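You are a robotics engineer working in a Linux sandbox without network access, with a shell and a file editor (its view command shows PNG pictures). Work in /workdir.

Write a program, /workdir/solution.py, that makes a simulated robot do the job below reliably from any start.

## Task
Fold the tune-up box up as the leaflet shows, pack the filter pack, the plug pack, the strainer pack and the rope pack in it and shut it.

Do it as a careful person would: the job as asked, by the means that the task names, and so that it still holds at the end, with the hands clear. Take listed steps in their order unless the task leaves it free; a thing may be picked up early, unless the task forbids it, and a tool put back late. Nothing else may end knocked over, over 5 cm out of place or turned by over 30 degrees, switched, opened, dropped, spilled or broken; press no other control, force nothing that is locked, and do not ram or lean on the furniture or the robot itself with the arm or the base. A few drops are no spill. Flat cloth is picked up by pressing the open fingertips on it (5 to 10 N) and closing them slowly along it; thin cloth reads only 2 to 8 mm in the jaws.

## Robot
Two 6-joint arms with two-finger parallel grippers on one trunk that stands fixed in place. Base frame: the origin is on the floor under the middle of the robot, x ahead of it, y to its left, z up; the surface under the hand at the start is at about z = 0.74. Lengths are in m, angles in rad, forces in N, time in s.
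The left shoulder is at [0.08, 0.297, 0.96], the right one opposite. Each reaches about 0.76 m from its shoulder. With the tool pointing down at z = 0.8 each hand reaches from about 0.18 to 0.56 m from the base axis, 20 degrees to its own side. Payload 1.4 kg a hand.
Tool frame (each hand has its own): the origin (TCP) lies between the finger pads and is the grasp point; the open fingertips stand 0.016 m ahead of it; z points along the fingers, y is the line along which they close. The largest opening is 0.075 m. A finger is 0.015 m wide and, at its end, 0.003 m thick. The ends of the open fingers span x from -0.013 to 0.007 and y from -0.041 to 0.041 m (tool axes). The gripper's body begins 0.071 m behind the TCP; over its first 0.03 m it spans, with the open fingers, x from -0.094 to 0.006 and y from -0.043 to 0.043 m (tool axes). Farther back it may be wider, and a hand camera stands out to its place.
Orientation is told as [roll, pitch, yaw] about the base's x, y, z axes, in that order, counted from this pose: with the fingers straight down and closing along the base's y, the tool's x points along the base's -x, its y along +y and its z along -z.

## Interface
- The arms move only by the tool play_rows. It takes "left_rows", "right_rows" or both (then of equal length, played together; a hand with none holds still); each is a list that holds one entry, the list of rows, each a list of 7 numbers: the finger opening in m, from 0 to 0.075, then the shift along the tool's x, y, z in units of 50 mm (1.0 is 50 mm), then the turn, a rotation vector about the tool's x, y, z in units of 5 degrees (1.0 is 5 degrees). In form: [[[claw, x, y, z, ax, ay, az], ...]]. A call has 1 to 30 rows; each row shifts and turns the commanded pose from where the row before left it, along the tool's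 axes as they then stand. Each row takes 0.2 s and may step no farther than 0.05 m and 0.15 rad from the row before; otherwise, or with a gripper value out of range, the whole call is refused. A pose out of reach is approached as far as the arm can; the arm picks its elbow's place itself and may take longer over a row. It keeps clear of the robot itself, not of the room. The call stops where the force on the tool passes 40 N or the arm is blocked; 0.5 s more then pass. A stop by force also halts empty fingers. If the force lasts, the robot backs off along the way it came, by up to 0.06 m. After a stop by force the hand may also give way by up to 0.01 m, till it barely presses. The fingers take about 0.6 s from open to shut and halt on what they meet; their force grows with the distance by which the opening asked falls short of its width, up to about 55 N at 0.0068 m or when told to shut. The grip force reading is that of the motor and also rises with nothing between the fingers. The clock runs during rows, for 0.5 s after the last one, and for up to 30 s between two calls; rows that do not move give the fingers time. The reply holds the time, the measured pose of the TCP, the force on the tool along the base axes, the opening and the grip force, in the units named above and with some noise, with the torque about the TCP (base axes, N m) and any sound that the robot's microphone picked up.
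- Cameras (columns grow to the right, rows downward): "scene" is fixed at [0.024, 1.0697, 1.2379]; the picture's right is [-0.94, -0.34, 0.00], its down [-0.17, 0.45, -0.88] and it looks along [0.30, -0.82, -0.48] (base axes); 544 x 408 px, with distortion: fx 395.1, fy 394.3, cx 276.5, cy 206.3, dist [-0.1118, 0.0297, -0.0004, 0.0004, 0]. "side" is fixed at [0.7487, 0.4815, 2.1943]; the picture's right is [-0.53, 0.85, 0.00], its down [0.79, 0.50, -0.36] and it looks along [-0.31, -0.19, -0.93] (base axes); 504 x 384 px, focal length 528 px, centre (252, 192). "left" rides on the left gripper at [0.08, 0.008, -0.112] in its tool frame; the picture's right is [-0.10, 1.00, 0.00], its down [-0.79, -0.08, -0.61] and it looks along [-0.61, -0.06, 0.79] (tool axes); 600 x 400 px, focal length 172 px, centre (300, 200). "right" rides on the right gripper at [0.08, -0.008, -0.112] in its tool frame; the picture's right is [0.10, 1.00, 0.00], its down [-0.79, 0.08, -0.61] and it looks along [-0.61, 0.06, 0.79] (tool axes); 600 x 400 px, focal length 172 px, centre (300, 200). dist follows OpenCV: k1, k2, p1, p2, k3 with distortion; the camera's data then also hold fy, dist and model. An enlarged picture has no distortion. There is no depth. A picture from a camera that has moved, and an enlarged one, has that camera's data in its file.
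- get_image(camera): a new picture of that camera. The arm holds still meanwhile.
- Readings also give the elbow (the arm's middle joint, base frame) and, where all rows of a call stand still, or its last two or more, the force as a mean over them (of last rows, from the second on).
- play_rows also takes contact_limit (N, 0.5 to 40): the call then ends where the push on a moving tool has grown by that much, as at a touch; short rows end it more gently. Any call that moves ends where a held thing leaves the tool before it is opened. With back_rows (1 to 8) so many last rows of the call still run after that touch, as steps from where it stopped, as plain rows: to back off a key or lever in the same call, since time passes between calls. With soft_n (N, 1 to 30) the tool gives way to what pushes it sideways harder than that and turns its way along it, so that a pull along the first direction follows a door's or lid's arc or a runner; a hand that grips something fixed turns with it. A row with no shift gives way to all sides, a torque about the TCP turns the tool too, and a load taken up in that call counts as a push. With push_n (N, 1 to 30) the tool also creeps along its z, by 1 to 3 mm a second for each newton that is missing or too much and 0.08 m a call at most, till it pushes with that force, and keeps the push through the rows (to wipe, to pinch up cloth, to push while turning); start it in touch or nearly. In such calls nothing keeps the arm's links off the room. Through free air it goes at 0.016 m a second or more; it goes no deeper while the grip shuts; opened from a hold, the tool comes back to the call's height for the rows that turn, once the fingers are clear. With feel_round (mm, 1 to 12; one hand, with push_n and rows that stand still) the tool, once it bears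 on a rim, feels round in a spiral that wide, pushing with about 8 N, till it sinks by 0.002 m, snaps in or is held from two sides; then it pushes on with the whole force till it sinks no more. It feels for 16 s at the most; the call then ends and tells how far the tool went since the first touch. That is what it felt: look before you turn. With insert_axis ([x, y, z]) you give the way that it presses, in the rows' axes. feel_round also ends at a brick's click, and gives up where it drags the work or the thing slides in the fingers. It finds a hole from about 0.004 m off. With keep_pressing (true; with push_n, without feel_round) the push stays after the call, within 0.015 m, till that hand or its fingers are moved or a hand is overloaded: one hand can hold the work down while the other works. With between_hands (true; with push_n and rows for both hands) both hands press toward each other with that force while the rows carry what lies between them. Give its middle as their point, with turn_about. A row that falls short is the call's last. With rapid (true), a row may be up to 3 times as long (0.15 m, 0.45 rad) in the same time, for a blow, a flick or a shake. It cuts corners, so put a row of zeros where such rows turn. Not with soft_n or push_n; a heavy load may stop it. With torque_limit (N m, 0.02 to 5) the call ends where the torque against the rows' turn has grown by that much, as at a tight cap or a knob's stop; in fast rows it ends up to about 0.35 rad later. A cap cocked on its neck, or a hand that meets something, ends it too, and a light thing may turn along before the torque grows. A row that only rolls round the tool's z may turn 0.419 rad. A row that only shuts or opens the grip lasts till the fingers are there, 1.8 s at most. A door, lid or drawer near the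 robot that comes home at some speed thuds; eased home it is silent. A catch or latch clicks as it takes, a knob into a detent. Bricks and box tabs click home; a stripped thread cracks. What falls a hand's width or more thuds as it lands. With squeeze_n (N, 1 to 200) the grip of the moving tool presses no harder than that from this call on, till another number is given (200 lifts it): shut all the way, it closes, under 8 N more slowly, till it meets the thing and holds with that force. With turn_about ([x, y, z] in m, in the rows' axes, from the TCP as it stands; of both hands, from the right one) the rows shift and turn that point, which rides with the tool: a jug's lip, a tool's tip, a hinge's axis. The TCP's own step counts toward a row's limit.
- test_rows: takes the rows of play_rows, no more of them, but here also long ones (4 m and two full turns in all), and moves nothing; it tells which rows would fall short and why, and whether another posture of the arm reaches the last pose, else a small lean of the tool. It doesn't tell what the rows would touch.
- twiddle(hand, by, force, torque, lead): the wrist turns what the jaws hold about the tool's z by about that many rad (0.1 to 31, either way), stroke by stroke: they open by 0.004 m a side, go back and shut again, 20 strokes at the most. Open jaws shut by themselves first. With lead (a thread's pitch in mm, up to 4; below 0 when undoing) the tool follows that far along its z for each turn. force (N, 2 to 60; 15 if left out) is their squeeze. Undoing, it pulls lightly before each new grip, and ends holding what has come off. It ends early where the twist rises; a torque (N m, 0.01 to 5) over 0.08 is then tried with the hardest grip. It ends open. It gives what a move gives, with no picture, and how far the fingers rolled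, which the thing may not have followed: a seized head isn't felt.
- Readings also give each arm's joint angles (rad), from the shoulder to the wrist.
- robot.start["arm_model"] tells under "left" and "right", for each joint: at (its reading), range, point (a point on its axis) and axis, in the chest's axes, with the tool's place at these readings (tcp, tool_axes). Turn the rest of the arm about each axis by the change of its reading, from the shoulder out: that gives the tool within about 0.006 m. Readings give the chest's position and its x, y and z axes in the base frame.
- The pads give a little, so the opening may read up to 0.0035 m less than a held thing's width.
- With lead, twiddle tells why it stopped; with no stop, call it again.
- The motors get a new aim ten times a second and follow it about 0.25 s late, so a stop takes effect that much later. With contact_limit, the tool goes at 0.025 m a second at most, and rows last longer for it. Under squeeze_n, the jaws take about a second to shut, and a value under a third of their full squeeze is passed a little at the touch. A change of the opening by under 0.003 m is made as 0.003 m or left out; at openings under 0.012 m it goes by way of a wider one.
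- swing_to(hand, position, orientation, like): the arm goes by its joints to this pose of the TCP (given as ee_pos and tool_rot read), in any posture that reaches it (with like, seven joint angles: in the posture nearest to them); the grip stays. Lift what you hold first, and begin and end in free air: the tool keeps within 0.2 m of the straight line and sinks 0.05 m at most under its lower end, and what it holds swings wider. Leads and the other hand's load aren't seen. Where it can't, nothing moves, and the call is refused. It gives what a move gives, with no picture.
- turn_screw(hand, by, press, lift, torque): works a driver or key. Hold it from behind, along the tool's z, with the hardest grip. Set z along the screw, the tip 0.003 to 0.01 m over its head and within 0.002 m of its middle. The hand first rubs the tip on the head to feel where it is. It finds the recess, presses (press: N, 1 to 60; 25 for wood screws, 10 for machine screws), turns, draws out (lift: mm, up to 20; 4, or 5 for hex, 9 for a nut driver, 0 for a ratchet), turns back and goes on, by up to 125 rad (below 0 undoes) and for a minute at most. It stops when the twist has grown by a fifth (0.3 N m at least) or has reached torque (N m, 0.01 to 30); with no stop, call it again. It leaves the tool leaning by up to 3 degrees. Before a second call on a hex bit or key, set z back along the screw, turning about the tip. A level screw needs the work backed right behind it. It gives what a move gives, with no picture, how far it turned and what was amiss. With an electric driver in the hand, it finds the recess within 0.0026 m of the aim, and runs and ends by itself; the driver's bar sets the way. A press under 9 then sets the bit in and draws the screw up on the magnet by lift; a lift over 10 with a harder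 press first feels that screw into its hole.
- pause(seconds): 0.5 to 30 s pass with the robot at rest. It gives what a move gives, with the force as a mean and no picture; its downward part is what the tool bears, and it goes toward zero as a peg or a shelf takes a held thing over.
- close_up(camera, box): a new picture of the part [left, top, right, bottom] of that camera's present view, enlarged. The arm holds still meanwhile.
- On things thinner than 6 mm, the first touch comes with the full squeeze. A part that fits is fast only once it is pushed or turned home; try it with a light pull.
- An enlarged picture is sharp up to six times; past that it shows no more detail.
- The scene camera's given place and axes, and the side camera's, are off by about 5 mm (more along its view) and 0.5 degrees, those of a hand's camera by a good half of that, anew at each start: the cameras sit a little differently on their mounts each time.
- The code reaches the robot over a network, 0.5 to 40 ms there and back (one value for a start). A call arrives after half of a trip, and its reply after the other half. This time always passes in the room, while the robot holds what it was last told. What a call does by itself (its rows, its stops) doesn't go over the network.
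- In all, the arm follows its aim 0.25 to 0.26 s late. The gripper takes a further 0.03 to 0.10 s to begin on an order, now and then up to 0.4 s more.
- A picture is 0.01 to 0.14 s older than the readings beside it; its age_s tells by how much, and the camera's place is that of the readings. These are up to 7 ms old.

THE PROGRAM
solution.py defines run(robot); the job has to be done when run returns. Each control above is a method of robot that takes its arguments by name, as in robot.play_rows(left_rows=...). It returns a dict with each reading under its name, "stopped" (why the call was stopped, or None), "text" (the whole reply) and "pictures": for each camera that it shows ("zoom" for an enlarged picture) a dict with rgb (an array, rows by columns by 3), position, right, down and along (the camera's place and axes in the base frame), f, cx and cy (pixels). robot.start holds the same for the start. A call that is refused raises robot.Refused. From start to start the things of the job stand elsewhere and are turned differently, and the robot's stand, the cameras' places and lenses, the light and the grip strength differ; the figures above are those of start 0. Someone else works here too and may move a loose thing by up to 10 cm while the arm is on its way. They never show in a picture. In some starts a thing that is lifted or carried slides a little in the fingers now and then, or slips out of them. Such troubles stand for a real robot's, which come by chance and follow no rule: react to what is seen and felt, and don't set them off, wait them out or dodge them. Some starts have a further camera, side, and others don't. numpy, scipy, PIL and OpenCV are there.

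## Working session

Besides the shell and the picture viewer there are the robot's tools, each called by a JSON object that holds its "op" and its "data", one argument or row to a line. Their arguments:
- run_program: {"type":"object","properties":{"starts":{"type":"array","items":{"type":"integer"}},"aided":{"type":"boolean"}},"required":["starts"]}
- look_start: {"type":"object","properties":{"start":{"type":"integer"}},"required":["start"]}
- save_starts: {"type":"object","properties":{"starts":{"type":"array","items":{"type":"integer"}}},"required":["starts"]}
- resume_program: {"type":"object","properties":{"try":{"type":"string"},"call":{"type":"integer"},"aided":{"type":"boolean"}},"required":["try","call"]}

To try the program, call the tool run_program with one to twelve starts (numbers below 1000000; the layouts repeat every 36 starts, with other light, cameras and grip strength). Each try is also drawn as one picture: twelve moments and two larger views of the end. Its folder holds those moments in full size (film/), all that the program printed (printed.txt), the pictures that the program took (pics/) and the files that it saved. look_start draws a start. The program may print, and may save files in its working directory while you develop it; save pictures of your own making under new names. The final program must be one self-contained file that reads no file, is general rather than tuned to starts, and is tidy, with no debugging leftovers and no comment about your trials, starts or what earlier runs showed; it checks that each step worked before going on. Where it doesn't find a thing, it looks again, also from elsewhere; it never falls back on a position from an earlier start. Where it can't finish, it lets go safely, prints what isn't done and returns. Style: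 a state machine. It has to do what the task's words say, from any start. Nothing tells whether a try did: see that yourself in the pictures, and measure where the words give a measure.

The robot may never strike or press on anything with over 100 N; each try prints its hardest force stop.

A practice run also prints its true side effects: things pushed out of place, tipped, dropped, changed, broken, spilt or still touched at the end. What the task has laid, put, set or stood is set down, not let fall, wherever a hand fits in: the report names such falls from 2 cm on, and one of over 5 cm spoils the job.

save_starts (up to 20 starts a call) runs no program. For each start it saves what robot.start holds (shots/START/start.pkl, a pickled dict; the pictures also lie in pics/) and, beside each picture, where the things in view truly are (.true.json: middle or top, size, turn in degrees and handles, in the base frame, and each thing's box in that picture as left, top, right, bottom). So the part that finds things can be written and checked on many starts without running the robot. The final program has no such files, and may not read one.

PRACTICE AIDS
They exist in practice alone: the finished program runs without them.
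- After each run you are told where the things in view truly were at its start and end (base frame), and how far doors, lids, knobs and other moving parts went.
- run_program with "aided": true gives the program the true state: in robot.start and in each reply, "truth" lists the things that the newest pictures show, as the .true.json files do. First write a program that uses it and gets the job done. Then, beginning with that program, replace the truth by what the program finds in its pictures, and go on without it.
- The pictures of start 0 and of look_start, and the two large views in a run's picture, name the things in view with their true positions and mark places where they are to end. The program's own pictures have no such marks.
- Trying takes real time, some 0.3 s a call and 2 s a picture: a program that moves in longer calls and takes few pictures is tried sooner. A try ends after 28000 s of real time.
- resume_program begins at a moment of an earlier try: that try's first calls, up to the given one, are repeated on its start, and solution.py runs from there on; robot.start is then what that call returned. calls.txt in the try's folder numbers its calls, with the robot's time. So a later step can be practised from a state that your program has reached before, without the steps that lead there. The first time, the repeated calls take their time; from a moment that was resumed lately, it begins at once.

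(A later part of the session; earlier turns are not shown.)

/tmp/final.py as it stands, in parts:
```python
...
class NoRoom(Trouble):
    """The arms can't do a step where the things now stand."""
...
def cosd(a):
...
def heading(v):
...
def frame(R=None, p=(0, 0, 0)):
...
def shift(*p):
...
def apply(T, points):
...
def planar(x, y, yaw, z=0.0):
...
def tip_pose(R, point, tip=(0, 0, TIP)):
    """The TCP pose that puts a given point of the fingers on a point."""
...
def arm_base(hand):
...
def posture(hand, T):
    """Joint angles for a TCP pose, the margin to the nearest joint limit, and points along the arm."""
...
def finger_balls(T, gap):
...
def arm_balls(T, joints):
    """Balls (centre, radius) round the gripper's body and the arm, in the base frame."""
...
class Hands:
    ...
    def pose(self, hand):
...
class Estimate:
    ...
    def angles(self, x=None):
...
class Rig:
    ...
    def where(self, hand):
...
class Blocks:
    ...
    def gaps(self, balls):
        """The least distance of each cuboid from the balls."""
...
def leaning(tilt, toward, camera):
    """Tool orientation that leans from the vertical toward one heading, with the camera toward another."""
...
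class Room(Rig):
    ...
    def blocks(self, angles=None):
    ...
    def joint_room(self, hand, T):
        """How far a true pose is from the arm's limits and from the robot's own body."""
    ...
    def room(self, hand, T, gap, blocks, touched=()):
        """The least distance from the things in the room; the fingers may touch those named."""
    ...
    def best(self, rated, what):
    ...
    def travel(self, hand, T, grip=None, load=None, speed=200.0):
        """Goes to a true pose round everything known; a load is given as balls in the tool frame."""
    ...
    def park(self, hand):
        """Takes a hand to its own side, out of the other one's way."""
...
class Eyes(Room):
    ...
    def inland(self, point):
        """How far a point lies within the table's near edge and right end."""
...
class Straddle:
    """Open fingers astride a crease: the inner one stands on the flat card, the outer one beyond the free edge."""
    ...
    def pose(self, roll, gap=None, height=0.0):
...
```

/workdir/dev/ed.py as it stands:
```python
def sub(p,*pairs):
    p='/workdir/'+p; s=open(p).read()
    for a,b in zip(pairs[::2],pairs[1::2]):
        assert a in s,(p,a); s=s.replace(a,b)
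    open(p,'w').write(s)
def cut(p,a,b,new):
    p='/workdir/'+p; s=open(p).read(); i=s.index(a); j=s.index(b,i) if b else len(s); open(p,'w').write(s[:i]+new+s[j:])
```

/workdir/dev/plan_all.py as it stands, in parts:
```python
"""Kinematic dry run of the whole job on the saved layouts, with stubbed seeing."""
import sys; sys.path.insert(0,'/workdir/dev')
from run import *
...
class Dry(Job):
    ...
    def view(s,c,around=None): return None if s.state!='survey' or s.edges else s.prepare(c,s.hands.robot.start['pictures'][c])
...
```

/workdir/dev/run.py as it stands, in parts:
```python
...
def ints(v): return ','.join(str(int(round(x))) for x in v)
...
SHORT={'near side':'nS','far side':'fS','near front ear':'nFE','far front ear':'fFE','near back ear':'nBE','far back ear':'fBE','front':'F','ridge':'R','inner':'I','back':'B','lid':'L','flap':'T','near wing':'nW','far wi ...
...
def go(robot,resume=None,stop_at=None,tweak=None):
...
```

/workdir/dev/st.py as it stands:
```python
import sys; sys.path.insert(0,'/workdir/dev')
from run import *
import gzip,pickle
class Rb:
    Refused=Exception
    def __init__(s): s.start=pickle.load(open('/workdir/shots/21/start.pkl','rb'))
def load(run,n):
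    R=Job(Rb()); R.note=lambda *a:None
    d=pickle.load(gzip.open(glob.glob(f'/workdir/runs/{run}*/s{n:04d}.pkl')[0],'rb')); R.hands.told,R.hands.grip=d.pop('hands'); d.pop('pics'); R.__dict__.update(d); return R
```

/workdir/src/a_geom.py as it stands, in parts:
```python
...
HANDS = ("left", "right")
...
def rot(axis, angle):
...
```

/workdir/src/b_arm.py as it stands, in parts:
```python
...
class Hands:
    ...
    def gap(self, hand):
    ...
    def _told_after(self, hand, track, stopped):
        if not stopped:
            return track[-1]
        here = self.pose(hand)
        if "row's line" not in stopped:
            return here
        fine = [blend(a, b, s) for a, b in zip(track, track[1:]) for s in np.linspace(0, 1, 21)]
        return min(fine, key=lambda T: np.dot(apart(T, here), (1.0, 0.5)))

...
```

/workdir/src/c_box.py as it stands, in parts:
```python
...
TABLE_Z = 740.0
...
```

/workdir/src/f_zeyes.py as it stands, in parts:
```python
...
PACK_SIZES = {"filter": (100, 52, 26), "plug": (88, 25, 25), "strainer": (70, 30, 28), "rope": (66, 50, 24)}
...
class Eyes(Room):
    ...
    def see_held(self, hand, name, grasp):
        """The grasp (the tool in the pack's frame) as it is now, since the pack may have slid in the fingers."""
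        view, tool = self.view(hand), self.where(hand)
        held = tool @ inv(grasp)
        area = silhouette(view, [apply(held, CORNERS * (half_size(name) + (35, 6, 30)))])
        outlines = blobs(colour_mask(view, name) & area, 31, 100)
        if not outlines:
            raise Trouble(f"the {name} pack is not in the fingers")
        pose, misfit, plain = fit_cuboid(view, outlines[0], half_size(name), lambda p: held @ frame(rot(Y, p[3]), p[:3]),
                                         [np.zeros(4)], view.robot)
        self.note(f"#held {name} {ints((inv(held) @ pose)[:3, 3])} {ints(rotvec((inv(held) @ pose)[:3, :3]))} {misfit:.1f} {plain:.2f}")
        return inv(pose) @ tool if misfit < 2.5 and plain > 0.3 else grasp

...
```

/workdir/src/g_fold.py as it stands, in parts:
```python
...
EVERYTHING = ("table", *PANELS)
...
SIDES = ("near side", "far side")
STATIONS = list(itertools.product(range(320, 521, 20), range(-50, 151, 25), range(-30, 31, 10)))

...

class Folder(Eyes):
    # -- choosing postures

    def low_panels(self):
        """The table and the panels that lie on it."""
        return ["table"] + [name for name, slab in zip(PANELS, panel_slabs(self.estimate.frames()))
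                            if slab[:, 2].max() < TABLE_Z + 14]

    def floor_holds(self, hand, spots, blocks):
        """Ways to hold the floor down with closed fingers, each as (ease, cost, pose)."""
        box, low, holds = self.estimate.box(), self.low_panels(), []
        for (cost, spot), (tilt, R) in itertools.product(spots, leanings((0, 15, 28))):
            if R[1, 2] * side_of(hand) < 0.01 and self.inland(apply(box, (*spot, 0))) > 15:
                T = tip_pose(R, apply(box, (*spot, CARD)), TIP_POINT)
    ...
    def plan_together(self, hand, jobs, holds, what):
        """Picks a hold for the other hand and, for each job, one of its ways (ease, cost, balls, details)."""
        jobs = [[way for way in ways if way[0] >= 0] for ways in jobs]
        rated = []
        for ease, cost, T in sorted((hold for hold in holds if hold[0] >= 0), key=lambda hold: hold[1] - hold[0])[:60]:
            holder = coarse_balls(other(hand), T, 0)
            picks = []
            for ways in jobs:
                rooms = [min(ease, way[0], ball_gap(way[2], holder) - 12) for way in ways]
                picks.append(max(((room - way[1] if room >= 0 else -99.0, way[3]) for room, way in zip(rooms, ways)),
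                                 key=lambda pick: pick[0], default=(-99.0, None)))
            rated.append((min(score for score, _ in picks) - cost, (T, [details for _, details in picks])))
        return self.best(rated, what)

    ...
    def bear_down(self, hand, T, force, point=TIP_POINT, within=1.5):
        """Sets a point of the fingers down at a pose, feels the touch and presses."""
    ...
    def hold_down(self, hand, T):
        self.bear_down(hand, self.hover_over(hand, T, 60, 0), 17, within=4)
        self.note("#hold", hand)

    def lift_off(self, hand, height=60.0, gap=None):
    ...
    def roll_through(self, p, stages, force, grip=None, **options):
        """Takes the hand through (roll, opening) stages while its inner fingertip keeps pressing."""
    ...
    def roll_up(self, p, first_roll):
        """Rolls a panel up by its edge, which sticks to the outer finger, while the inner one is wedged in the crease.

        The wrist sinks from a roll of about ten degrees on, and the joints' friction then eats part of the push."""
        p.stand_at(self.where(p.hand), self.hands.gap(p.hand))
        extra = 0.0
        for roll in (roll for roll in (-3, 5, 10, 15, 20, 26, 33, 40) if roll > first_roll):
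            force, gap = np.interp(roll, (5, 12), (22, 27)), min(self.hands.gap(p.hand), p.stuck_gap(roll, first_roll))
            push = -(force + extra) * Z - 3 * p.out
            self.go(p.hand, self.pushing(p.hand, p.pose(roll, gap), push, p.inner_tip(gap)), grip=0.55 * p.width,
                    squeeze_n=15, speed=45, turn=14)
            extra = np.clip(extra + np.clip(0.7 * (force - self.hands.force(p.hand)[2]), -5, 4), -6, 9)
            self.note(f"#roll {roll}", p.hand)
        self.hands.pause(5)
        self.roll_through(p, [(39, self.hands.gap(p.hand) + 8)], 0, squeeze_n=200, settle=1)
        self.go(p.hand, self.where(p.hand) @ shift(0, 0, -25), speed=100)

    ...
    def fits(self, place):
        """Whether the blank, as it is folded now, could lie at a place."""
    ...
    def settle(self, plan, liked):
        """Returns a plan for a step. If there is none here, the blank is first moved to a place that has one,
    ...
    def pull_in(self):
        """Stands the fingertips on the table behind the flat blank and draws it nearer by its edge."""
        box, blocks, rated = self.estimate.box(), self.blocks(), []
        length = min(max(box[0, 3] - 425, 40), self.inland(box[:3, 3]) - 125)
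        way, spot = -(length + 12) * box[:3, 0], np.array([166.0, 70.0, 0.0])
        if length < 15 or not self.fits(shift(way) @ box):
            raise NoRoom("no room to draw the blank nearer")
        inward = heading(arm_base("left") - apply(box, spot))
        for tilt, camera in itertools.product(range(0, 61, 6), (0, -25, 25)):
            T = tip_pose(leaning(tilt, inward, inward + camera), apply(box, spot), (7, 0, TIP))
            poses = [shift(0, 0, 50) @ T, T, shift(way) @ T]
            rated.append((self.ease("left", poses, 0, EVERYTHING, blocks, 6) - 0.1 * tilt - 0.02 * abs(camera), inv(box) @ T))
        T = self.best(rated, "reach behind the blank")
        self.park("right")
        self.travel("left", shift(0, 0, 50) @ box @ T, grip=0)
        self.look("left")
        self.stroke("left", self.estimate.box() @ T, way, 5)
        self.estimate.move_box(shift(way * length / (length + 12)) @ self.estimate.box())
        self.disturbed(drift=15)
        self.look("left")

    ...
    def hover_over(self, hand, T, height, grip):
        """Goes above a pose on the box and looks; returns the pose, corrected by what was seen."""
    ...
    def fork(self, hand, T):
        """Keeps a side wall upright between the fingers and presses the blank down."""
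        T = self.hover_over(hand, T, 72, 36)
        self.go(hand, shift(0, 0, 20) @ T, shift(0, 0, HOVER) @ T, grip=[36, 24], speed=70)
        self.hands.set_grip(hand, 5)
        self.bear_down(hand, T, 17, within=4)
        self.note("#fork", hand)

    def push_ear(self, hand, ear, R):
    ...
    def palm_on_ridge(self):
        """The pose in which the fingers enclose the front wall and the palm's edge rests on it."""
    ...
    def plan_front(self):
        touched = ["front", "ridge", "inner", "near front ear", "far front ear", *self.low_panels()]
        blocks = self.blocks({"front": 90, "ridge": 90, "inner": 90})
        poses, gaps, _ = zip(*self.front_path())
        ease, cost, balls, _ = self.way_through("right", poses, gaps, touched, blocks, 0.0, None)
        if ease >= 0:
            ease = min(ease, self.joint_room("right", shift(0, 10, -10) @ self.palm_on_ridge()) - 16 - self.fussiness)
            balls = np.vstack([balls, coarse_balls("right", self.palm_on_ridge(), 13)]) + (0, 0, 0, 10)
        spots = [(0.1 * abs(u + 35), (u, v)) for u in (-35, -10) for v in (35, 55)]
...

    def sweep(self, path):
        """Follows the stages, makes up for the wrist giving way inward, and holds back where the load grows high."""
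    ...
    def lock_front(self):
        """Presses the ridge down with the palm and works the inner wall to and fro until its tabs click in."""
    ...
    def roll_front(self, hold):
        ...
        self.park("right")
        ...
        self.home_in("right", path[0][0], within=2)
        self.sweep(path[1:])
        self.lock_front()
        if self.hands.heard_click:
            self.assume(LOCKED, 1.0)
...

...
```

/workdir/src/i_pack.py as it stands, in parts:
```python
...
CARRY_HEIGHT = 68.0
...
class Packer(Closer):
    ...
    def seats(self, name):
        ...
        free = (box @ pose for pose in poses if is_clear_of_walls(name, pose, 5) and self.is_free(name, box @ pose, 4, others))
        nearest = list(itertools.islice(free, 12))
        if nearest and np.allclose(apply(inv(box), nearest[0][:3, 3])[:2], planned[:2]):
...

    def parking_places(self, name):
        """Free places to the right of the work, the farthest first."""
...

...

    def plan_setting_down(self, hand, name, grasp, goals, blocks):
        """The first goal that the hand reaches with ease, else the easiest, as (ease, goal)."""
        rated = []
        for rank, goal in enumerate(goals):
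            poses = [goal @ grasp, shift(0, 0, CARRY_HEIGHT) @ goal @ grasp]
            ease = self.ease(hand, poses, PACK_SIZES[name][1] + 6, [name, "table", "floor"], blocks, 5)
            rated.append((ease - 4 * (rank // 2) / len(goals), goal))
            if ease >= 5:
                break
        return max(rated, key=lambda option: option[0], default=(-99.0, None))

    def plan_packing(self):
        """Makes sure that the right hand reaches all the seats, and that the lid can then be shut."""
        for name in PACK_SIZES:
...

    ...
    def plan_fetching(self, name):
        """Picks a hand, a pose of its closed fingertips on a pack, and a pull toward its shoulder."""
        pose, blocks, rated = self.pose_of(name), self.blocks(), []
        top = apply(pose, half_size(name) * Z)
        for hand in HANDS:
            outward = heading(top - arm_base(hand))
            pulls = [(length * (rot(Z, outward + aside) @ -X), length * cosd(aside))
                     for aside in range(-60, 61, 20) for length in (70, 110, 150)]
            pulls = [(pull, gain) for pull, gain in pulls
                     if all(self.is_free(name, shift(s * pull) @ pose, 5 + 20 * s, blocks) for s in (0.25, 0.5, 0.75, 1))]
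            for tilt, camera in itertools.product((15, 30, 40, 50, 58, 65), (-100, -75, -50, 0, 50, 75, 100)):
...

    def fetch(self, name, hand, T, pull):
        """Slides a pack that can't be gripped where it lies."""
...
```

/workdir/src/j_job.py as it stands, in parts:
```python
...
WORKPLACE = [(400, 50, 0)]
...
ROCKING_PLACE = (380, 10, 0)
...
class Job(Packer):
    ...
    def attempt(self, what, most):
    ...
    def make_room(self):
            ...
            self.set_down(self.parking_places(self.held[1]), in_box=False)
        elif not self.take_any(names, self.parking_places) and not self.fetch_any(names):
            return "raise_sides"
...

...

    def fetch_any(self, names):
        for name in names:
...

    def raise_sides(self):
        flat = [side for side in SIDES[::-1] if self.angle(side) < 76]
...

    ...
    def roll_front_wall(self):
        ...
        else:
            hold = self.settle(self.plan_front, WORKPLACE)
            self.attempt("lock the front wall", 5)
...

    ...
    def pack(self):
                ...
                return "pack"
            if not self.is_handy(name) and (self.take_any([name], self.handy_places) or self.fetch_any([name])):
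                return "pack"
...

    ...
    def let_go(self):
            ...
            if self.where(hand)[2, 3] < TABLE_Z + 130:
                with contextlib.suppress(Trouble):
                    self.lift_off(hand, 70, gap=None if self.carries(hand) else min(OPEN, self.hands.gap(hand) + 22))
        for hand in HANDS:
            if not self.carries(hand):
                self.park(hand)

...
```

{"op": "run_program", "data": {
  "starts": [21],
  "aided": true
}}

```text
start 21: the program ran to its end; ended at 15 s after 8 calls; force stops 0; side effects: none; picture: runs/111_start21/film.png
truly, at the start (base frame, m): tune-up box middle [0.462, 0.039, 0.741], turned -1.0 degrees; filter pack middle [0.372, -0.276, 0.753], turned 173.0 degrees; tune-up box inside top [0.462, 0.041, 0.743], turned -1.0 degrees; plug pack middle [0.489, -0.223, 0.752], turned 16.0 degrees; strainer pack middle [0.621, -0.353, 0.754], turned 8.0 degrees; rope pack middle [0.631, -0.236, 0.752], turned -141.0 degrees; tune-up box left side middle [0.339, 0.042, 0.741], turned to 0.0 degrees (shut 90.0, open 0.0); tune-up box left front ear middle [0.337, -0.071, 0.741], turned to -0.0 degrees (shut 90.0, open 0.0); tune-up box left back ear middle [0.341, 0.154, 0.741], turned to 0.0 degrees (shut 90.0, open 0.0); tune-up box front wall middle [0.46, -0.074, 0.741], turned to -0.0 degrees (shut 90.0, open 0.0); tune-up box back wall middle [0.464, 0.153, 0.741], turned to -0.0 degrees (shut 90.0, open 0.0); tune-up box wall top middle [0.459, -0.104, 0.741], turned to -0.0 degrees (shut 90.0, open 0.0); tune-up box left lid wing middle [0.354, 0.266, 0.741], turned to 0.0 degrees (shut 90.0, open 0.0); tune-up box inner wall middle [0.459, -0.133, 0.741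], turned to -0.0 degrees (shut 90.0, open 0.0); tune-up box lid middle [0.466, 0.261, 0.741], turned to 0.0 degrees (shut 90.0, open 0.0); tune-up box right side middle [0.585, 0.037, 0.741], turned to 0.0 degrees (shut 90.0, open 0.0)
truly, at the end (base frame, m): tune-up box middle [0.462, 0.039, 0.741], turned -1.0 degrees; filter pack middle [0.372, -0.276, 0.753], turned 173.0 degrees; tune-up box inside top [0.462, 0.041, 0.743], turned -1.0 degrees; plug pack middle [0.489, -0.223, 0.752], turned 16.0 degrees; strainer pack middle [0.621, -0.353, 0.754], turned 8.0 degrees; rope pack middle [0.631, -0.236, 0.752], turned -141.0 degrees; tune-up box left side middle [0.339, 0.042, 0.741], turned to 0.0 degrees (shut 90.0, open 0.0); tune-up box left back ear middle [0.341, 0.154, 0.741], turned to 0.0 degrees (shut 90.0, open 0.0); tune-up box back wall middle [0.464, 0.153, 0.741], turned to -0.0 degrees (shut 90.0, open 0.0); tune-up box inner wall middle [0.459, -0.133, 0.741], turned to -0.0 degrees (shut 90.0, open 0.0); tune-up box left front ear middle [0.337, -0.071, 0.741], turned to -0.0 degrees (shut 90.0, open 0.0); tune-up box wall top middle [0.459, -0.104, 0.741], turned to -0.0 degrees (shut 90.0, open 0.0); tune-up box left lid wing middle [0.354, 0.266, 0.741], turned to 0.0 degrees (shut 90.0, open 0.0); tune-up box front wall middle [0.46, -0.074, 0.741], turned to -0.0 degrees (shut 90.0, open 0.0); tune-up box lid middle [0.466, 0.261, 0.741], turned to 0.0 degrees (shut 90.0, open 0.0); tune-up box right side middle [0.585, 0.037, 0.741], turned to 0.0 degrees (shut 90.0, open 0.0)
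truly, parts that move: tune-up box left side turns from 90 (shut) to 0 (open) degrees: 0 at the start, 0 to 0 on the way, 0 at the end; tune-up box left front ear turns from 90 (shut) to 0 (open) degrees: -0 at the start, -0 to -0 on the way, -0 at the end; tune-up box left back ear turns from 90 (shut) to 0 (open) degrees: 0 at the start, 0 to 0 on the way, 0 at the end; tune-up box front wall turns from 90 (shut) to 0 (open) degrees: -0 at the start, -0 to -0 on the way, -0 at the end; tune-up box back wall turns from 90 (shut) to 0 (open) degrees: -0 at the start, -0 to -0 on the way, -0 at the end; tune-up box wall top turns from 90 (shut) to 0 (open) degrees: -0 at the start, -0 to -0 on the way, -0 at the end; tune-up box left lid wing turns from 90 (shut) to 0 (open) degrees: 0 at the start, 0 to 0 on the way, 0 at the end; tune-up box inner wall turns from 90 (shut) to 0 (open) degrees: -0 at the start, -0 to -0 on the way, -0 at the end
far [401.8  27.2 948.4] [ 257.7 -587.7  953.1] None ['left hand out of reach, approached as far as the arm can: row 4 (row 4: joint 4 at its end (1 is at the shoulder); short by 0.037 m and 0.0 rad)']
zero [401.5  27.4 948. ] [ 257.7 -587.7  953.1] None []
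back [ 33.2  32.9 961. ] [ 257.7 -587.7  953.1] None []
near [352.6  81.9 901.6] [ 349.6 -117.7  900.8] None []
into [352.6  81.9 901.6] [349.7 -70.7 900.8] None ['right hand out of reach, approached as far as the arm can: row 3 (row 3: the arm would meet the other arm; short by 0.011 m and 0.0 rad)']
zero [352.6  81.9 901.6] [349.7 -70.7 900.8] None []
back [352.6  81.9 901.6] [ 349.4 -230.7  901.2] None []
```

```bash
cd /workdir; cat > /tmp/e.py <<'E'
import sys; sys.path.insert(0,'/workdir/dev')
from ed import *
sub('src/b_arm.py','''if "row's line" not in stopped:''','''if "row's line" not in stopped and stopped != "out of reach":''')
p='src/g_fold.py'
cut(p,'        rated = []\n        for ease, cost, T in sorted((hold','            holder = coarse','''        rated = []
        for ease, cost, T in sorted((hold for hold in holds if hold[0] >= 0 and all(jobs)), key=lambda hold: hold[1] - hold[0]):
            if rated and max(score for score, _ in rated) > ease - cost - 2:
                break
''')
sub(p,'''        self.roll_through(p, [(39, self.hands.gap(p.hand) + 8)], 0, squeeze_n=200, settle=1)
''','''        self.roll_through(p, [(39, self.hands.gap(p.hand) + 8)], 0, grip=self.hands.gap(p.hand) + 8, settle=1)
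''','''        self.sweep(path[1:])
        self.lock_front()
''','''        with contextlib.suppress(Trouble):
            self.sweep(path[1:])
            self.lock_front()
''','''        self.bear_down(hand, self.hover_over(hand, T, 60, 0), 17, within=4)
''','''        self.bear_down(hand, self.hover_over(hand, T, 60, 0), 17, within=4)
        self.holder = hand
''','''        self.bear_down(hand, T, 17, within=4)
''','''        self.bear_down(hand, T, 17, within=4)
        self.holder = hand
''','''class Folder(Eyes):
''','''class Folder(Eyes):
    """Folds the blank."""

    holder = None                       # the hand that last held the blank down

''','''shift(0, 10, -10) @ self.palm_on_ridge()) - 16 -''','''shift(0, 10, -10) @ self.palm_on_ridge()) - 14 -''')
p='src/j_job.py'
sub(p,'hold = self.settle(self.plan_front, WORKPLACE)','hold = self.settle(self.plan_front, [ROCKING_PLACE])',
'''        for hand in HANDS:
            if self.where(hand)[2, 3] < TABLE_Z + 130:''','''        for hand in sorted(HANDS, key=lambda hand: hand == self.holder):
            if self.where(hand)[2, 3] < TABLE_Z + 130:''')
p='src/i_pack.py'
cut(p,'        nearest = list(','    def parking_places','''        return [pose @ planar(0, 0, turn) for pose in itertools.islice(free, 10) for turn in (0, 180)]

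''')
cut(p,'    def plan_setting_down','    def plan_packing','''    def plan_setting_down(self, hand, name, grasp, goals, blocks):
        """The first goal that the hand reaches with ease, else the easiest, as (ease, goal)."""
        rated = []
        for rank, goal in enumerate(goals):
            poses = [goal @ grasp, shift(0, 0, CARRY_HEIGHT) @ goal @ grasp]
            ease = min(self.ease(hand, poses, PACK_SIZES[name][1] - 2, [name, "table", "floor"], blocks),
                       *(self.joint_room(hand, T) / 4 for T in poses), 4)
            rated.append((ease - 0.7 * min(rank // 2, 4), goal))
            if ease >= 3:
                break
        return max(rated, key=lambda option: option[0], default=(-99.0, None))

''')
sub(p,'''            ease = min(self.ease(hand, poses, PACK_SIZES[name][1] - 2, [name, "table", "floor"], blocks),
                       *(self.joint_room(hand, T) / 4 for T in poses), 4)
            rated.append((ease - 0.7 * min(rank // 2, 4), goal))
            if ease >= 3:
''','''            ease = self.ease(hand, poses, PACK_SIZES[name][1] - 2, [name, "table", "floor"], blocks, 5)
            rated.append((ease - min(rank // 2, 4), goal))
            if ease >= 4:
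''')
p='src/f_zeyes.py'
sub(p,'''since the pack may have slid in the fingers."""''','''since the pack may have slid along the fingers."""''',
'''lambda p: held @ frame(rot(Y, p[3]), p[:3]),
                                         [np.zeros(4)], view.robot)''','''lambda p: held @ shift(*p, 0),
                                         [np.zeros(2)], view.robot)''')
E
python3 /tmp/e.py; sed -n '/^def fit_cuboid/,/^def /p' src/d_see.py; grep -n "rock\|lock_front\|push_ear" dev/plan_all.py
```

```text
def fit_cuboid(view, outline, half, pose_of, guesses, hidden):
    """Fits a cuboid, whose pose is a function of some numbers, to a convex outline that may be cut short.

    Returns the pose, the misfit in mm and the share of the outline that was in plain view."""
    ways = np.array([(cosd(a), sind(a)) for a in range(0, 360, 10)])
    extent = outline @ ways.T
    beyond = outline[extent.argmax(0)] + 2.5 * ways
    covered = cv2.dilate(hidden.astype(np.float32), np.ones((5, 5), np.uint8))
    plain = view.holds(beyond) & (sample(covered, beyond[:, None])[:, 0] == 0)

    def misfit(p):
        F = pose_of(p)
        over = (view.project(apply(F, CORNERS * half)) @ ways.T).max(0) - extent.max(0) - 0.5
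        scale = max(apply(inv(view.pose), F[:3, 3])[2], 50.0) / view.f[0]
        return scale * np.where(plain, over, np.minimum(over, 0.03 * over))

    result = min((optimize.least_squares(misfit, p, loss="soft_l1", f_scale=2.0, max_nfev=30) for p in guesses),
                 key=lambda r: r.cost)
    return pose_of(result.x), math.sqrt(np.sum(result.fun ** 2) / max(plain.sum(), 1)), plain.mean()


def table_edge(views, inward, offsets, alongs):
38:    def push_ear(s,h,ear,R): super().push_ear(h,ear,R); s.assume({ear:85}); s.out.append(SHORT[ear])
39:    def lock_front(s): super().lock_front(); s.hands.heard_click=True; s.out.append('F')
40:    def rock(s,*a): super().rock(*a); s.out.append('rock')
```

```bash
cd /workdir; OMP_NUM_THREADS=1 timeout 570 python3 dev/plan_all.py 0 1 2 3 4 5 6 7 8 9 10 11 12 13 14 15 16 17 2>&1 | sed 's/ O[0-9] lr//; s/r:fi>box r:pl>box r:st>box r:ro>box/PACKED/; s/nBE fBE nFE fFE/EARS/; s/>[-0-9,]*[0-9]//g' | cut -c1-330
```

```text
0 done 44s O7 l r:fi r:st r:pl r:fetch ro r:ro l:fS l:nS @400,50,0 EARS l:R @380,0,0 F rock l:fW l:T l:nW rock r:fi PACKED
1 done 40s O7 l r:ro r:fi r:st r:fetch pl r:pl PULL l:fS l:nS nBE @400,50,0 fBE nFE fFE l:R @380,0,0 F rock l:fW l:T l:nW rock PACKED
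2 done 45s r:st r:pl l:nS PULL l:fS nBE @400,50,0 fBE nFE fFE l:R @380,0,0 F rock l:fW l:T l:nW @460,-25,20 rock @380,-25,0 r:fi>box r:pl>box r:st>box r:fetch ro r:ro>box
3 done 39s r:fi r:pl l:fetch st l:fetch st l:fetch st l:fetch st l:fS l:nS EARS @400,50,0 l:R @380,0,0 F rock l:fW l:T l:nW rock r:fi>box r:pl>box l:st>box r:ro r:ro>box
4 done 45s r:ro r:pl r:fi r:st l:fS @400,50,20 l:nS nBE @380,50,0 fBE nFE fFE l:R F @380,0,0 rock @400,50,10 l:fW l:T l:nW rock @380,-25,0 PACKED
5 done 56s O7 l r:fi r:pl r:st l:nS PULL l:fS nBE @420,50,0 fBE nFE fFE l:R @420,0,-10 F @420,0,0 rock l:fW l:T @480,-25,10 l:nW rock @420,-25,0 r:fi>box r:pl>box r:st>box r:fetch ro r:fetch ro r:ro>box
6 done 40s r:fi r:st r:ro r:pl l:fS @400,50,20 l:nS nBE @400,50,0 fBE nFE fFE l:R @380,0,0 F rock l:fW l:T l:nW rock PACKED
7 done 39s r:pl r:fi r:ro r:st l:fS l:nS nBE @400,50,0 fBE nFE fFE l:R @380,0,0 F rock l:fW l:T l:nW rock r:fi>box r:pl r:pl>box r:st>box r:ro>box
8 done 40s r:fi r:st r:pl l:fS l:nS nBE @400,50,0 fBE nFE fFE l:R @380,0,0 F rock l:fW l:T @360,0,0 l:nW rock @380,-25,0 PACKED
9 done 36s r:pl r:fi r:ro r:nS PULL l:fS EARS l:R @380,0,0 F rock l:fW l:T l:nW rock PACKED
10 done 32s r:fi r:st r:pl l:fS l:nS EARS l:R @380,0,0 F rock l:fW l:T l:nW rock PACKED
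11 done 33s r:fi r:st l:fS l:nS EARS l:R @380,0,0 F rock l:fW l:T l:nW rock PACKED
12 done 38s O7 l r:pl r:fi r:st l:ro l:fS l:nS nBE @400,50,0 fBE nFE fFE l:R @380,0,0 F rock l:fW l:T l:nW rock PACKED
13 done 36s r:ro r:st l:fS @400,50,-20 r:nS EARS l:R @380,0,0 F rock l:fW l:T @460,-25,20 l:nW rock @380,-25,0 l:fi>box r:pl>box r:st>box r:ro>box
14 done 34s O7 l r:fi r:ro r:st l:nS @400,50,0 l:fS EARS l:R @380,0,0 F rock l:fW l:T @360,0,0 l:nW rock @380,-25,0 PACKED
15 done 38s r:st r:fi r:ro PULL l:fS l:nS nBE @400,50,0 fBE nFE fFE l:R @380,0,0 F rock l:fW l:T @360,0,0 l:nW rock @380,-25,0 PACKED
16 done 39s r:fi r:st r:pl r:ro PULL l:fS r:nS EARS l:R @380,0,0 F rock l:fW l:T @360,0,0 l:nW rock @380,-25,0 PACKED
17 done 36s r:fi r:pl r:st l:fS l:nS @400,50,0 EARS l:R @380,0,0 F rock l:fW l:T l:nW rock PACKED
```

```bash
cd /workdir; OMP_NUM_THREADS=1 timeout 570 python3 dev/plan_all.py $(seq 18 35) 2>&1 | sed 's/ O[0-9] lr//; s/r:fi>box r:pl>box r:st>box r:ro>box/PACKED/; s/nBE fBE nFE fFE/EARS/; s/>[-0-9,]*[0-9]//g; s/l:R @380,0,0 F rock l:fW l:T/MID/' | cut -c1-330
```

```text
18 done 37s r:fi r:ro r:st l:fS l:nS EARS MID @360,0,0 l:nW rock @380,-25,0 r:fi>box r:fetch pl r:pl>box r:st>box r:ro>box
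19 done 37s r:st r:fi r:pl PULL l:fS r:nS EARS MID @460,-25,20 l:nW rock @380,-25,0 r:fi>box r:pl>box r:st>box r:ro r:ro>box
20 done 34s r:fi r:st l:fS l:nS nBE @400,50,0 fBE nFE fFE MID @460,-25,20 l:nW rock @380,-25,0 r:fi>box r:pl>box r:st>box r:ro r:ro>box
21 done 41s r:fi r:pl l:nS PULL l:fS EARS l:R @400,50,0 @380,0,0 F rock l:fW l:T @460,-25,20 l:nW rock @380,-25,0 r:fi>box r:pl>box r:st>box r:ro r:ro>box
22 done 39s r:ro r:fi r:st r:pl l:fS l:nS nBE @400,50,0 fBE nFE fFE MID @360,0,0 l:nW rock @380,-25,0 PACKED
23 done 33s r:ro r:pl r:st r:fi l:fS l:nS EARS MID l:nW rock PACKED
24 done 38s r:st r:pl r:fi r:fetch ro r:ro l:nS @400,50,0 l:fS EARS MID l:nW rock r:fi>box r:pl>box r:st r:st>box r:ro>box
25 done 38s O7 l r:st r:pl r:fi l:fS l:nS nBE @400,50,0 fBE nFE fFE MID @460,-25,20 l:nW rock @380,-25,0 r:fi>box r:pl>box r:st>box r:ro r:ro>box
26 done 37s r:pl r:st r:ro r:fi l:fS l:nS @400,50,0 EARS MID l:nW rock r:fi>box r:pl r:pl>box r:st>box r:ro>box
27 done 41s r:pl r:fi r:ro r:fetch st r:st l:fS l:nS @380,50,0 EARS l:R F @380,0,0 rock @400,50,10 l:fW l:T l:nW rock @380,-25,0 PACKED
28 raise_sides 8s r:st r:ro r:fi r:pl l:nS TROUBLE(raise_sides: no room to reach behind the blank) TROUBLE(raise_sides: no room to reach behind the blank)
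29 done 50s r:fi r:ro PULL l:fS l:nS nBE @420,50,0 fBE nFE fFE l:R @420,0,-10 F @420,0,0 rock l:fW l:T @480,-25,10 l:nW rock @420,-25,0 r:fi>box r:pl>box r:fetch st r:st>box r:ro>box
30 done 40s O7 l r:pl r:fi r:ro r:st l:fS l:nS @400,50,0 EARS MID @360,0,0 l:nW rock @380,-25,0 PACKED
31 done 46s r:fi r:pl r:st r:fetch ro r:ro l:fS l:nS nBE @400,50,0 fBE nFE fFE MID @460,-25,20 l:nW rock @380,-25,0 PACKED
32 done 39s O7 l r:fi r:ro r:st l:fS l:nS nBE @400,50,0 fBE nFE fFE MID @360,0,0 l:nW rock @380,-25,0 PACKED
33 done 41s r:fi r:ro l:nS PULL l:fS nBE @400,50,0 fBE nFE fFE MID @460,-25,20 l:nW rock @380,-25,0 r:fi>box r:pl>box r:fetch st r:st>box r:ro>box
34 done 38s r:st r:fi r:pl r:ro l:fS l:nS nBE @400,50,0 fBE nFE fFE MID @360,0,0 l:nW rock @380,-25,0 PACKED
35 raise_sides 7s r:ro r:fi r:pl r:st TROUBLE(raise_sides: no room to reach behind the blank) TROUBLE(raise_sides: no room to reach behind the blank)
```

```bash
cd /workdir; cat > /tmp/t.py <<'E'
import sys; sys.path.insert(0,'/workdir/dev')
from st import *
for k in (28,35):
    R=Job(Rb()); R.note=lambda *a:None; R.__dict__.update(pickle.load(open(f'/tmp/dry{k}.pkl','rb')))
    box=R.estimate.box(); print(k,box[:2,3],heading(box[:,0]),R.edges,{SHORT[k]:round(v) for k,v in R.estimate.angles().items() if v>2},{n:ints(F[:2,3]) for n,(F,_) in R.things.items()})
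    for c in SIDES:
        for hand in HANDS:
            out=[]
            for side,pitch,along in itertools.product((-1,1),(-30,-20,-10,0,10,20,30),(-50,0,50)):
                p=Straddle(R.estimate,hand,c,along,side,pitch)
                poses = [p.pose(-3, height=40), p.pose(-3, height=-8), p.pose(43, 62), p.pose(37, 13)]
                out.append((round(min(R.joint_room(hand,T) for T in poses)-5),[round(R.joint_room(hand,T)-5) for T in poses],round(min(R.room(hand,T,OPEN,R.blocks(),EVERYTHING) for T in poses)),side,pitch,along,round(R.inland(p.point)),round(R.inland(p.outer_point))))
            print(' ',c,hand,sorted(out,reverse=True)[:2])
    print(' corners',[ints(apply(box,(u,v,0))[:2]) for u,v in ((150,143),(150,-143),(137,279),(87,347),(94,-198),(-150,143),(-137,279),(-87,347),(-150,-143),(-94,-198))])
E
OMP_NUM_THREADS=1 python3 /tmp/t.py
```

```text
28 [454. 271.] 4.0 [(array([1., 0., 0.]), 206), (array([0., 1., 0.]), -445)] {'nS': 45} {'leaflet': '720,220', 'strainer': '310,-405', 'rope': '410,-380', 'filter': '530,-380', 'plug': '550,-255'}
  near side left [(4, [30, 30, 4, 10], -11, -1, 30, -50, 184, 109), (0, [41, 41, 0, 5], -11, -1, 30, 0, 180, 105)]
  near side right [(-209, [-28, -28, -209, -206], -3, 1, 30, -50, 184, 109), (-346, [-32, -32, -346, -345], -11, 1, 30, 0, 180, 105)]
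  far side left [(3, [3, 6, 23, 23], -11, 1, 20, -50, 341, 406), (3, [3, 4, 26, 27], -20, 1, 30, -50, 341, 406)]
  far side right [(-560, [-560, -560, -4, -7], -16, -1, 30, -50, 341, 406), (-676, [-676, -667, -6, -9], -7, -1, 20, -50, 341, 406)]
 corners ['594,424', '614,139', '571,559', '517,623', '562,80', '294,403', '298,540', '343,611', '314,118', '374,67']
35 [475. 153.] -9.0 [(array([1., 0., 0.]), 242), (array([0., 1., 0.]), -545)] {} {'leaflet': '759,293', 'rope': '290,-480', 'filter': '410,-480', 'plug': '530,-480', 'strainer': '310,-380'}
  near side left [(1, [24, 24, 1, 7], 1, -1, 30, -50, 137, 72), (-3, [35, 35, -3, 3], 1, -1, 30, 0, 145, 80)]
  near side right [(-3, [65, 63, -3, -1], 37, -1, -30, -50, 137, 72), (-37, [-37, -37, -25, -26], 18, 1, 20, -50, 137, 72)]
  far side left [(-159, [-159, -158, 24, 24], -18, 1, 30, -50, 314, 378), (-167, [-167, -156, 21, 21], -9, 1, 20, -50, 314, 378)]
  far side right [(-80, [-80, -80, -6, -10], 1, -1, 30, -50, 314, 378), (-203, [-203, -193, -9, -13], 13, -1, 20, -50, 314, 378)]
 corners ['646,271', '601,-12', '654,407', '615,482', '537,-57', '349,318', '383,450', '443,509', '304,35', '351,-28']
```

```bash
cd /workdir; cat > /tmp/t.py <<'E'
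import sys; sys.path.insert(0,'/workdir/dev')
from st import *
for k in (28,35):
    R=Job(Rb()); R.note=lambda *a:None; R.__dict__.update(pickle.load(open(f'/tmp/dry{k}.pkl','rb')))
    box=R.estimate.box(); B=R.blocks(); length = min(max(box[0, 3] - 425, 40), R.inland(box[:3, 3]) - 125); way=-(length + 12) * box[:3, 0]
    print(k,length)
    for spot in ((166,70,0),(166,0,0),(166,-70,0),(164,115,0)):
      for hand in HANDS:
        inward = heading(arm_base(hand) - apply(box, spot)); out=[]
        for tilt, camera in itertools.product(range(0, 61, 6), (0, -25, 25,-60,60,180)):
            T = tip_pose(leaning(tilt, inward, inward + camera), apply(box, spot), (7, 0, TIP))
            poses = [shift(0, 0, 50) @ T, T, shift(way) @ T]
            j=[round(R.joint_room(hand,T)-5) for T in poses]
            worst=(99,'')
            for T in poses:
                body,f=arm_balls(T,posture(hand,T)[2]),finger_balls(T,0)
                g=np.minimum(B.gaps(body),B.gaps(f)+np.array([99*(m in PANELS) for m in B.names])); worst=min(worst,(round(g.min()),B.names[g.argmin()]),(round((body[:,2]-body[:,3]).min()-TABLE_Z),'table'))
            out.append((min(*j,worst[0]),j,worst,tilt,camera))
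        print('  ',spot,hand,sorted(out,reverse=True)[:2])
E
OMP_NUM_THREADS=1 python3 /tmp/t.py
```

```text
28 40
   (166, 70, 0) left [(-5, [44, 37, 27], (-5, 'leaflet'), 60, 60), (-5, [44, 37, 27], (-5, 'leaflet'), 60, -60)]
   (166, 70, 0) right [(-446, [-400, -446, -274], (-46, 'table'), 60, 180), (-470, [-434, -470, -296], (-32, 'table'), 54, 180)]
   (166, 0, 0) left [(-4, [56, 49, 40], (-4, 'leaflet'), 54, -60), (-4, [45, 37, 28], (-4, 'leaflet'), 60, -60)]
   (166, 0, 0) right [(-210, [-160, -210, -65], (-46, 'table'), 60, 180), (-231, [-193, -231, -65], (-32, 'table'), 54, 180)]
   (166, -70, 0) left [(-3, [63, 55, 47], (-3, 'floor'), 54, -25), (-3, [57, 57, 55], (-3, 'leaflet'), 48, -60)]
   (166, -70, 0) right [(-67, [-67, -67, -65], (-19, 'table'), 48, 180), (-67, [-67, -67, -65], (-32, 'table'), 54, 180)]
   (164, 115, 0) left [(-4, [56, 49, 40], (-4, 'leaflet'), 54, 60), (-4, [44, 37, 28], (-4, 'leaflet'), 60, 60)]
   (164, 115, 0) right [(-599, [-555, -599, -434], (-46, 'table'), 60, 180), (-624, [-590, -624, -457], (-32, 'table'), 54, 180)]
35 50.0
   (166, 70, 0) left [(-3, [51, 45, 33], (-3, 'leaflet'), 60, -60), (-4, [64, 56, 49], (-4, 'leaflet'), 54, -25)]
   (166, 70, 0) right [(-67, [-67, -67, -64], (-32, 'table'), 54, 180), (-67, [-67, -67, -65], (-46, 'table'), 60, 180)]
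   (166, 0, 0) left [(-2, [56, 55, 58], (-2, 'leaflet'), 48, -60), (-2, [56, 55, 46], (-2, 'leaflet'), 54, -60)]
   (166, 0, 0) right [(-1, [19, 14, 41], (-1, 'leaflet'), 60, 60), (-2, [2, 0, 38], (-2, 'leaflet'), 54, 60)]
   (166, -70, 0) left [(29, [57, 51, 59], (29, 'leaflet'), 42, -60), (29, [39, 42, 59], (29, 'leaflet'), 36, -60)]
   (166, -70, 0) right [(29, [31, 31, 51], (29, 'leaflet'), 48, -60), (22, [49, 42, 52], (22, 'front'), 54, -60)]
   (164, 115, 0) left [(-3, [56, 56, 45], (-3, 'leaflet'), 54, 60), (-3, [51, 44, 33], (-3, 'leaflet'), 60, 60)]
   (164, 115, 0) right [(-192, [-141, -192, -65], (-46, 'table'), 60, 180), (-213, [-174, -213, -64], (-32, 'table'), 54, 180)]
```

```bash
cd /workdir; for r in 110_start0 110_start1 102_start3; do echo $r; grep -A3 -B4 " pulled" runs/$r/log.txt | grep "pulled\|pressed\|sight" | cut -c1-120 | head -18; done
```

```text
110_start0
[105] 182s sight r rope 595,6,138 m0.7 p0.53 g1.1
[106] 182s sight r rope 595,6,137 m0.8 p0.58 g0.7
[110] 187s pressed | r 43,-376,17 F=-4,0,5 g=0.0/42N
[111] 191s pulled | r -101,-400,20 F=3,1,2 g=0.0/43N
[114] 193s sight r rope 472,-69,-43 m1.0 p0.89 g1.2
110_start1
[104] 183s pressed | l 166,72,3 F=-6,2,12 g=0.0/42N
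[105] 186s pulled <moved -86,-23,2> | l 60,70,5 F=3,0,3 g=0.0/42N
[799] 1299s sight r plug 628,-112,87 m5.5 p0.94 g1.1
[800] 1299s sight r plug 628,-112,87 m0.8 p0.78 g0.7
[803] 1304s pressed | r 252,-62,22 F=-4,-1,7 g=0.0/42N
[804] 1307s pulled | r 150,-162,23 F=2,1,3 g=0.0/42N
[807] 1310s sight r plug 518,-203,85 m2.0 p1.00 g1.2
102_start3
[107] 164s sight r strainer 617,98,135 m0.8 p0.69 g1.2
[108] 164s sight r strainer 617,98,-45 m0.4 p0.81 g0.7
[111] 169s pressed | r 220,20,26 F=0,-1,7 g=0.0/41N
[112] 173s pulled | r 215,-124,26 F=3,2,3 g=0.0/41N
[115] 175s sight r strainer 630,-38,140 m0.7 p0.78 g1.2
[118] 187s sight l strainer 635,-35,-39 m0.7 p0.97 g1.1
[123] 193s pressed | l 220,-111,29 F=0,-1,6 g=0.0/41N
[124] 195s pulled | l 207,-44,29 F=4,-3,2 g=0.0/41N
[127] 197s sight l strainer 616,11,-39 m0.8 p1.00 g1.2
[129] 200s sight l strainer 615,9,141 m0.5 p1.00 g1.2
[132] 204s pressed | l 207,-65,28 F=-1,0,9 g=0.0/41N
[133] 207s pulled | l 212,88,14 F=3,-1,-1 g=0.0/40N
[136] 209s sight l strainer 605,20,-39 m1.1 p0.53 g1.2
[137] 209s sight l strainer 605,19,-39 m1.2 p0.53 g0.5
[140] 218s sight l strainer 605,19,141 m0.5 p0.81 g1.1
[143] 222s pressed | l 198,-55,28 F=-2,1,8 g=0.0/41N
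[144] 226s pulled | l 215,87,29 F=2,-3,2 g=0.0/41N
[147] 228s sight l strainer 610,155,-35 m0.4 p1.00 g1.2
```

```bash
cd /workdir; cat > /tmp/e.py <<'E'
import sys; sys.path.insert(0,'/workdir/dev')
from ed import *
p='src/g_fold.py'
cut(p,'        way, spot = -(length + 12)','        self.park("right")\n        self.travel("left", shift(0, 0, 50) @ box @ T','''        way = -(length + 12) * box[:3, 0]
        if length < 15 or not self.fits(shift(way) @ box):
            raise NoRoom("no room to draw the blank nearer")
        for (cost, *spot), tilt, camera in itertools.product(PULLING_SPOTS, range(0, 61, 6), (0, -25, 25, -55, 55)):
            inward = heading(arm_base("left") - apply(box, spot))
            T = tip_pose(leaning(tilt, inward, inward + camera), apply(box, spot), (7, 0, TIP))
            ease = self.ease("left", [shift(0, 0, 50) @ T, T, shift(way) @ T], 0, EVERYTHING, blocks, 6)
            rated.append((ease - cost - 0.1 * tilt - 0.02 * abs(camera), inv(box) @ T))
        T = self.best(rated, "reach behind the blank")
''')
sub(p,'STATIONS = ','PULLING_SPOTS = ((0, 166, 70, 0), (8, 161, 70, 0), (10, 166, -40, 0), (14, 157, 70, 0), (18, 157, -70, 0))    # cost, place\nSTATIONS = ')
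p='src/i_pack.py'
sub(p,'''and a pull toward its shoulder."""''','''and a pull that brings it nearer to the right arm."""''',
'''            pulls = [(length * (rot(Z, outward + aside) @ -X), length * cosd(aside))
                     for aside in range(-60, 61, 20) for length in (70, 110, 150)]
            pulls = [(pull, gain) for pull, gain in pulls
                     if all(''','''            pulls = [length * (rot(Z, outward + aside) @ -X) for aside in range(-60, 61, 20) for length in (70, 110, 150)]
            gains = [math.dist(top, arm_base("right")) - math.dist(top + pull, arm_base("right")) for pull in pulls]
            pulls = [(pull, gain) for pull, gain in zip(pulls, gains) if gain > 25
                     and all(''')
p='src/j_job.py'
cut(p,'    def fetch_any','    def raise_sides','''    def fetch_any(self, names, most):
        for name in names:
            with contextlib.suppress(NoRoom):
                if self.tries.get(f"fetch the {name} pack", 0) < most:
                    way = self.plan_fetching(name)
                    self.attempt(f"fetch the {name} pack", most)
                    self.fetch(name, *way)
                    return True
        return False

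''')
sub(p,'not self.fetch_any(names):','not self.fetch_any(names, 4):','self.fetch_any([name])','self.fetch_any([name], 10)')
E
python3 /tmp/e.py; OMP_NUM_THREADS=1 timeout 570 python3 dev/plan_all.py 28 35 3 27 5 0 2>&1 | sed 's/ O[0-9] lr//; s/r:fi>box r:pl>box r:st>box r:ro>box/PACKED/; s/nBE fBE nFE fFE/EARS/; s/>[-0-9,]*[0-9]//g; s/l:R @380,0,0 F rock l:fW l:T/MID/' | cut -c1-330
cat > solution.py <<'E'
import sys; sys.path.insert(0,'/workdir/dev')
from run import *
def run(robot): go(robot,stop_at=lambda R:R.hands.robot.n>1600 or R.tries.get("get over the troubles",0)>8)
E
```

```text
28 done 38s r:st r:ro r:fi r:pl l:nS PULL l:fS nBE @400,50,0 fBE nFE fFE MID l:nW rock PACKED
35 done 39s r:ro r:fi r:pl r:st PULL l:fS l:nS @400,50,-20 EARS MID @360,0,0 l:nW rock @380,-25,0 PACKED
3 done 33s r:fi r:pl l:fS l:nS EARS @400,50,0 MID l:nW rock r:fi>box r:pl>box l:st>box r:ro r:ro>box
27 done 41s r:pl r:fi r:ro r:fetch st r:st l:fS l:nS @380,50,0 EARS l:R F @380,0,0 rock @400,50,10 l:fW l:T l:nW rock @380,-25,0 PACKED
5 done 48s O7 l r:fi r:pl r:st l:nS PULL l:fS nBE @420,50,0 fBE nFE fFE l:R @420,0,-10 F @420,0,0 rock l:fW l:T @480,-25,10 l:nW rock @420,-25,0 r:fi>box r:pl>box r:st>box r:fetch ro r:fetch ro r:ro>box
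0 done 39s O7 l r:fi r:st r:pl r:fetch ro r:ro l:fS l:nS @400,50,0 EARS MID l:nW rock r:fi PACKED
```

```bash
cd /workdir; nohup sh -c 'for i in $(seq 1 60); do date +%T; free -m | sed -n 2p; uptime; sleep 60; done' > /tmp/mon.txt 2>&1 &
sleep 1; echo ok
```

```text
ok
```

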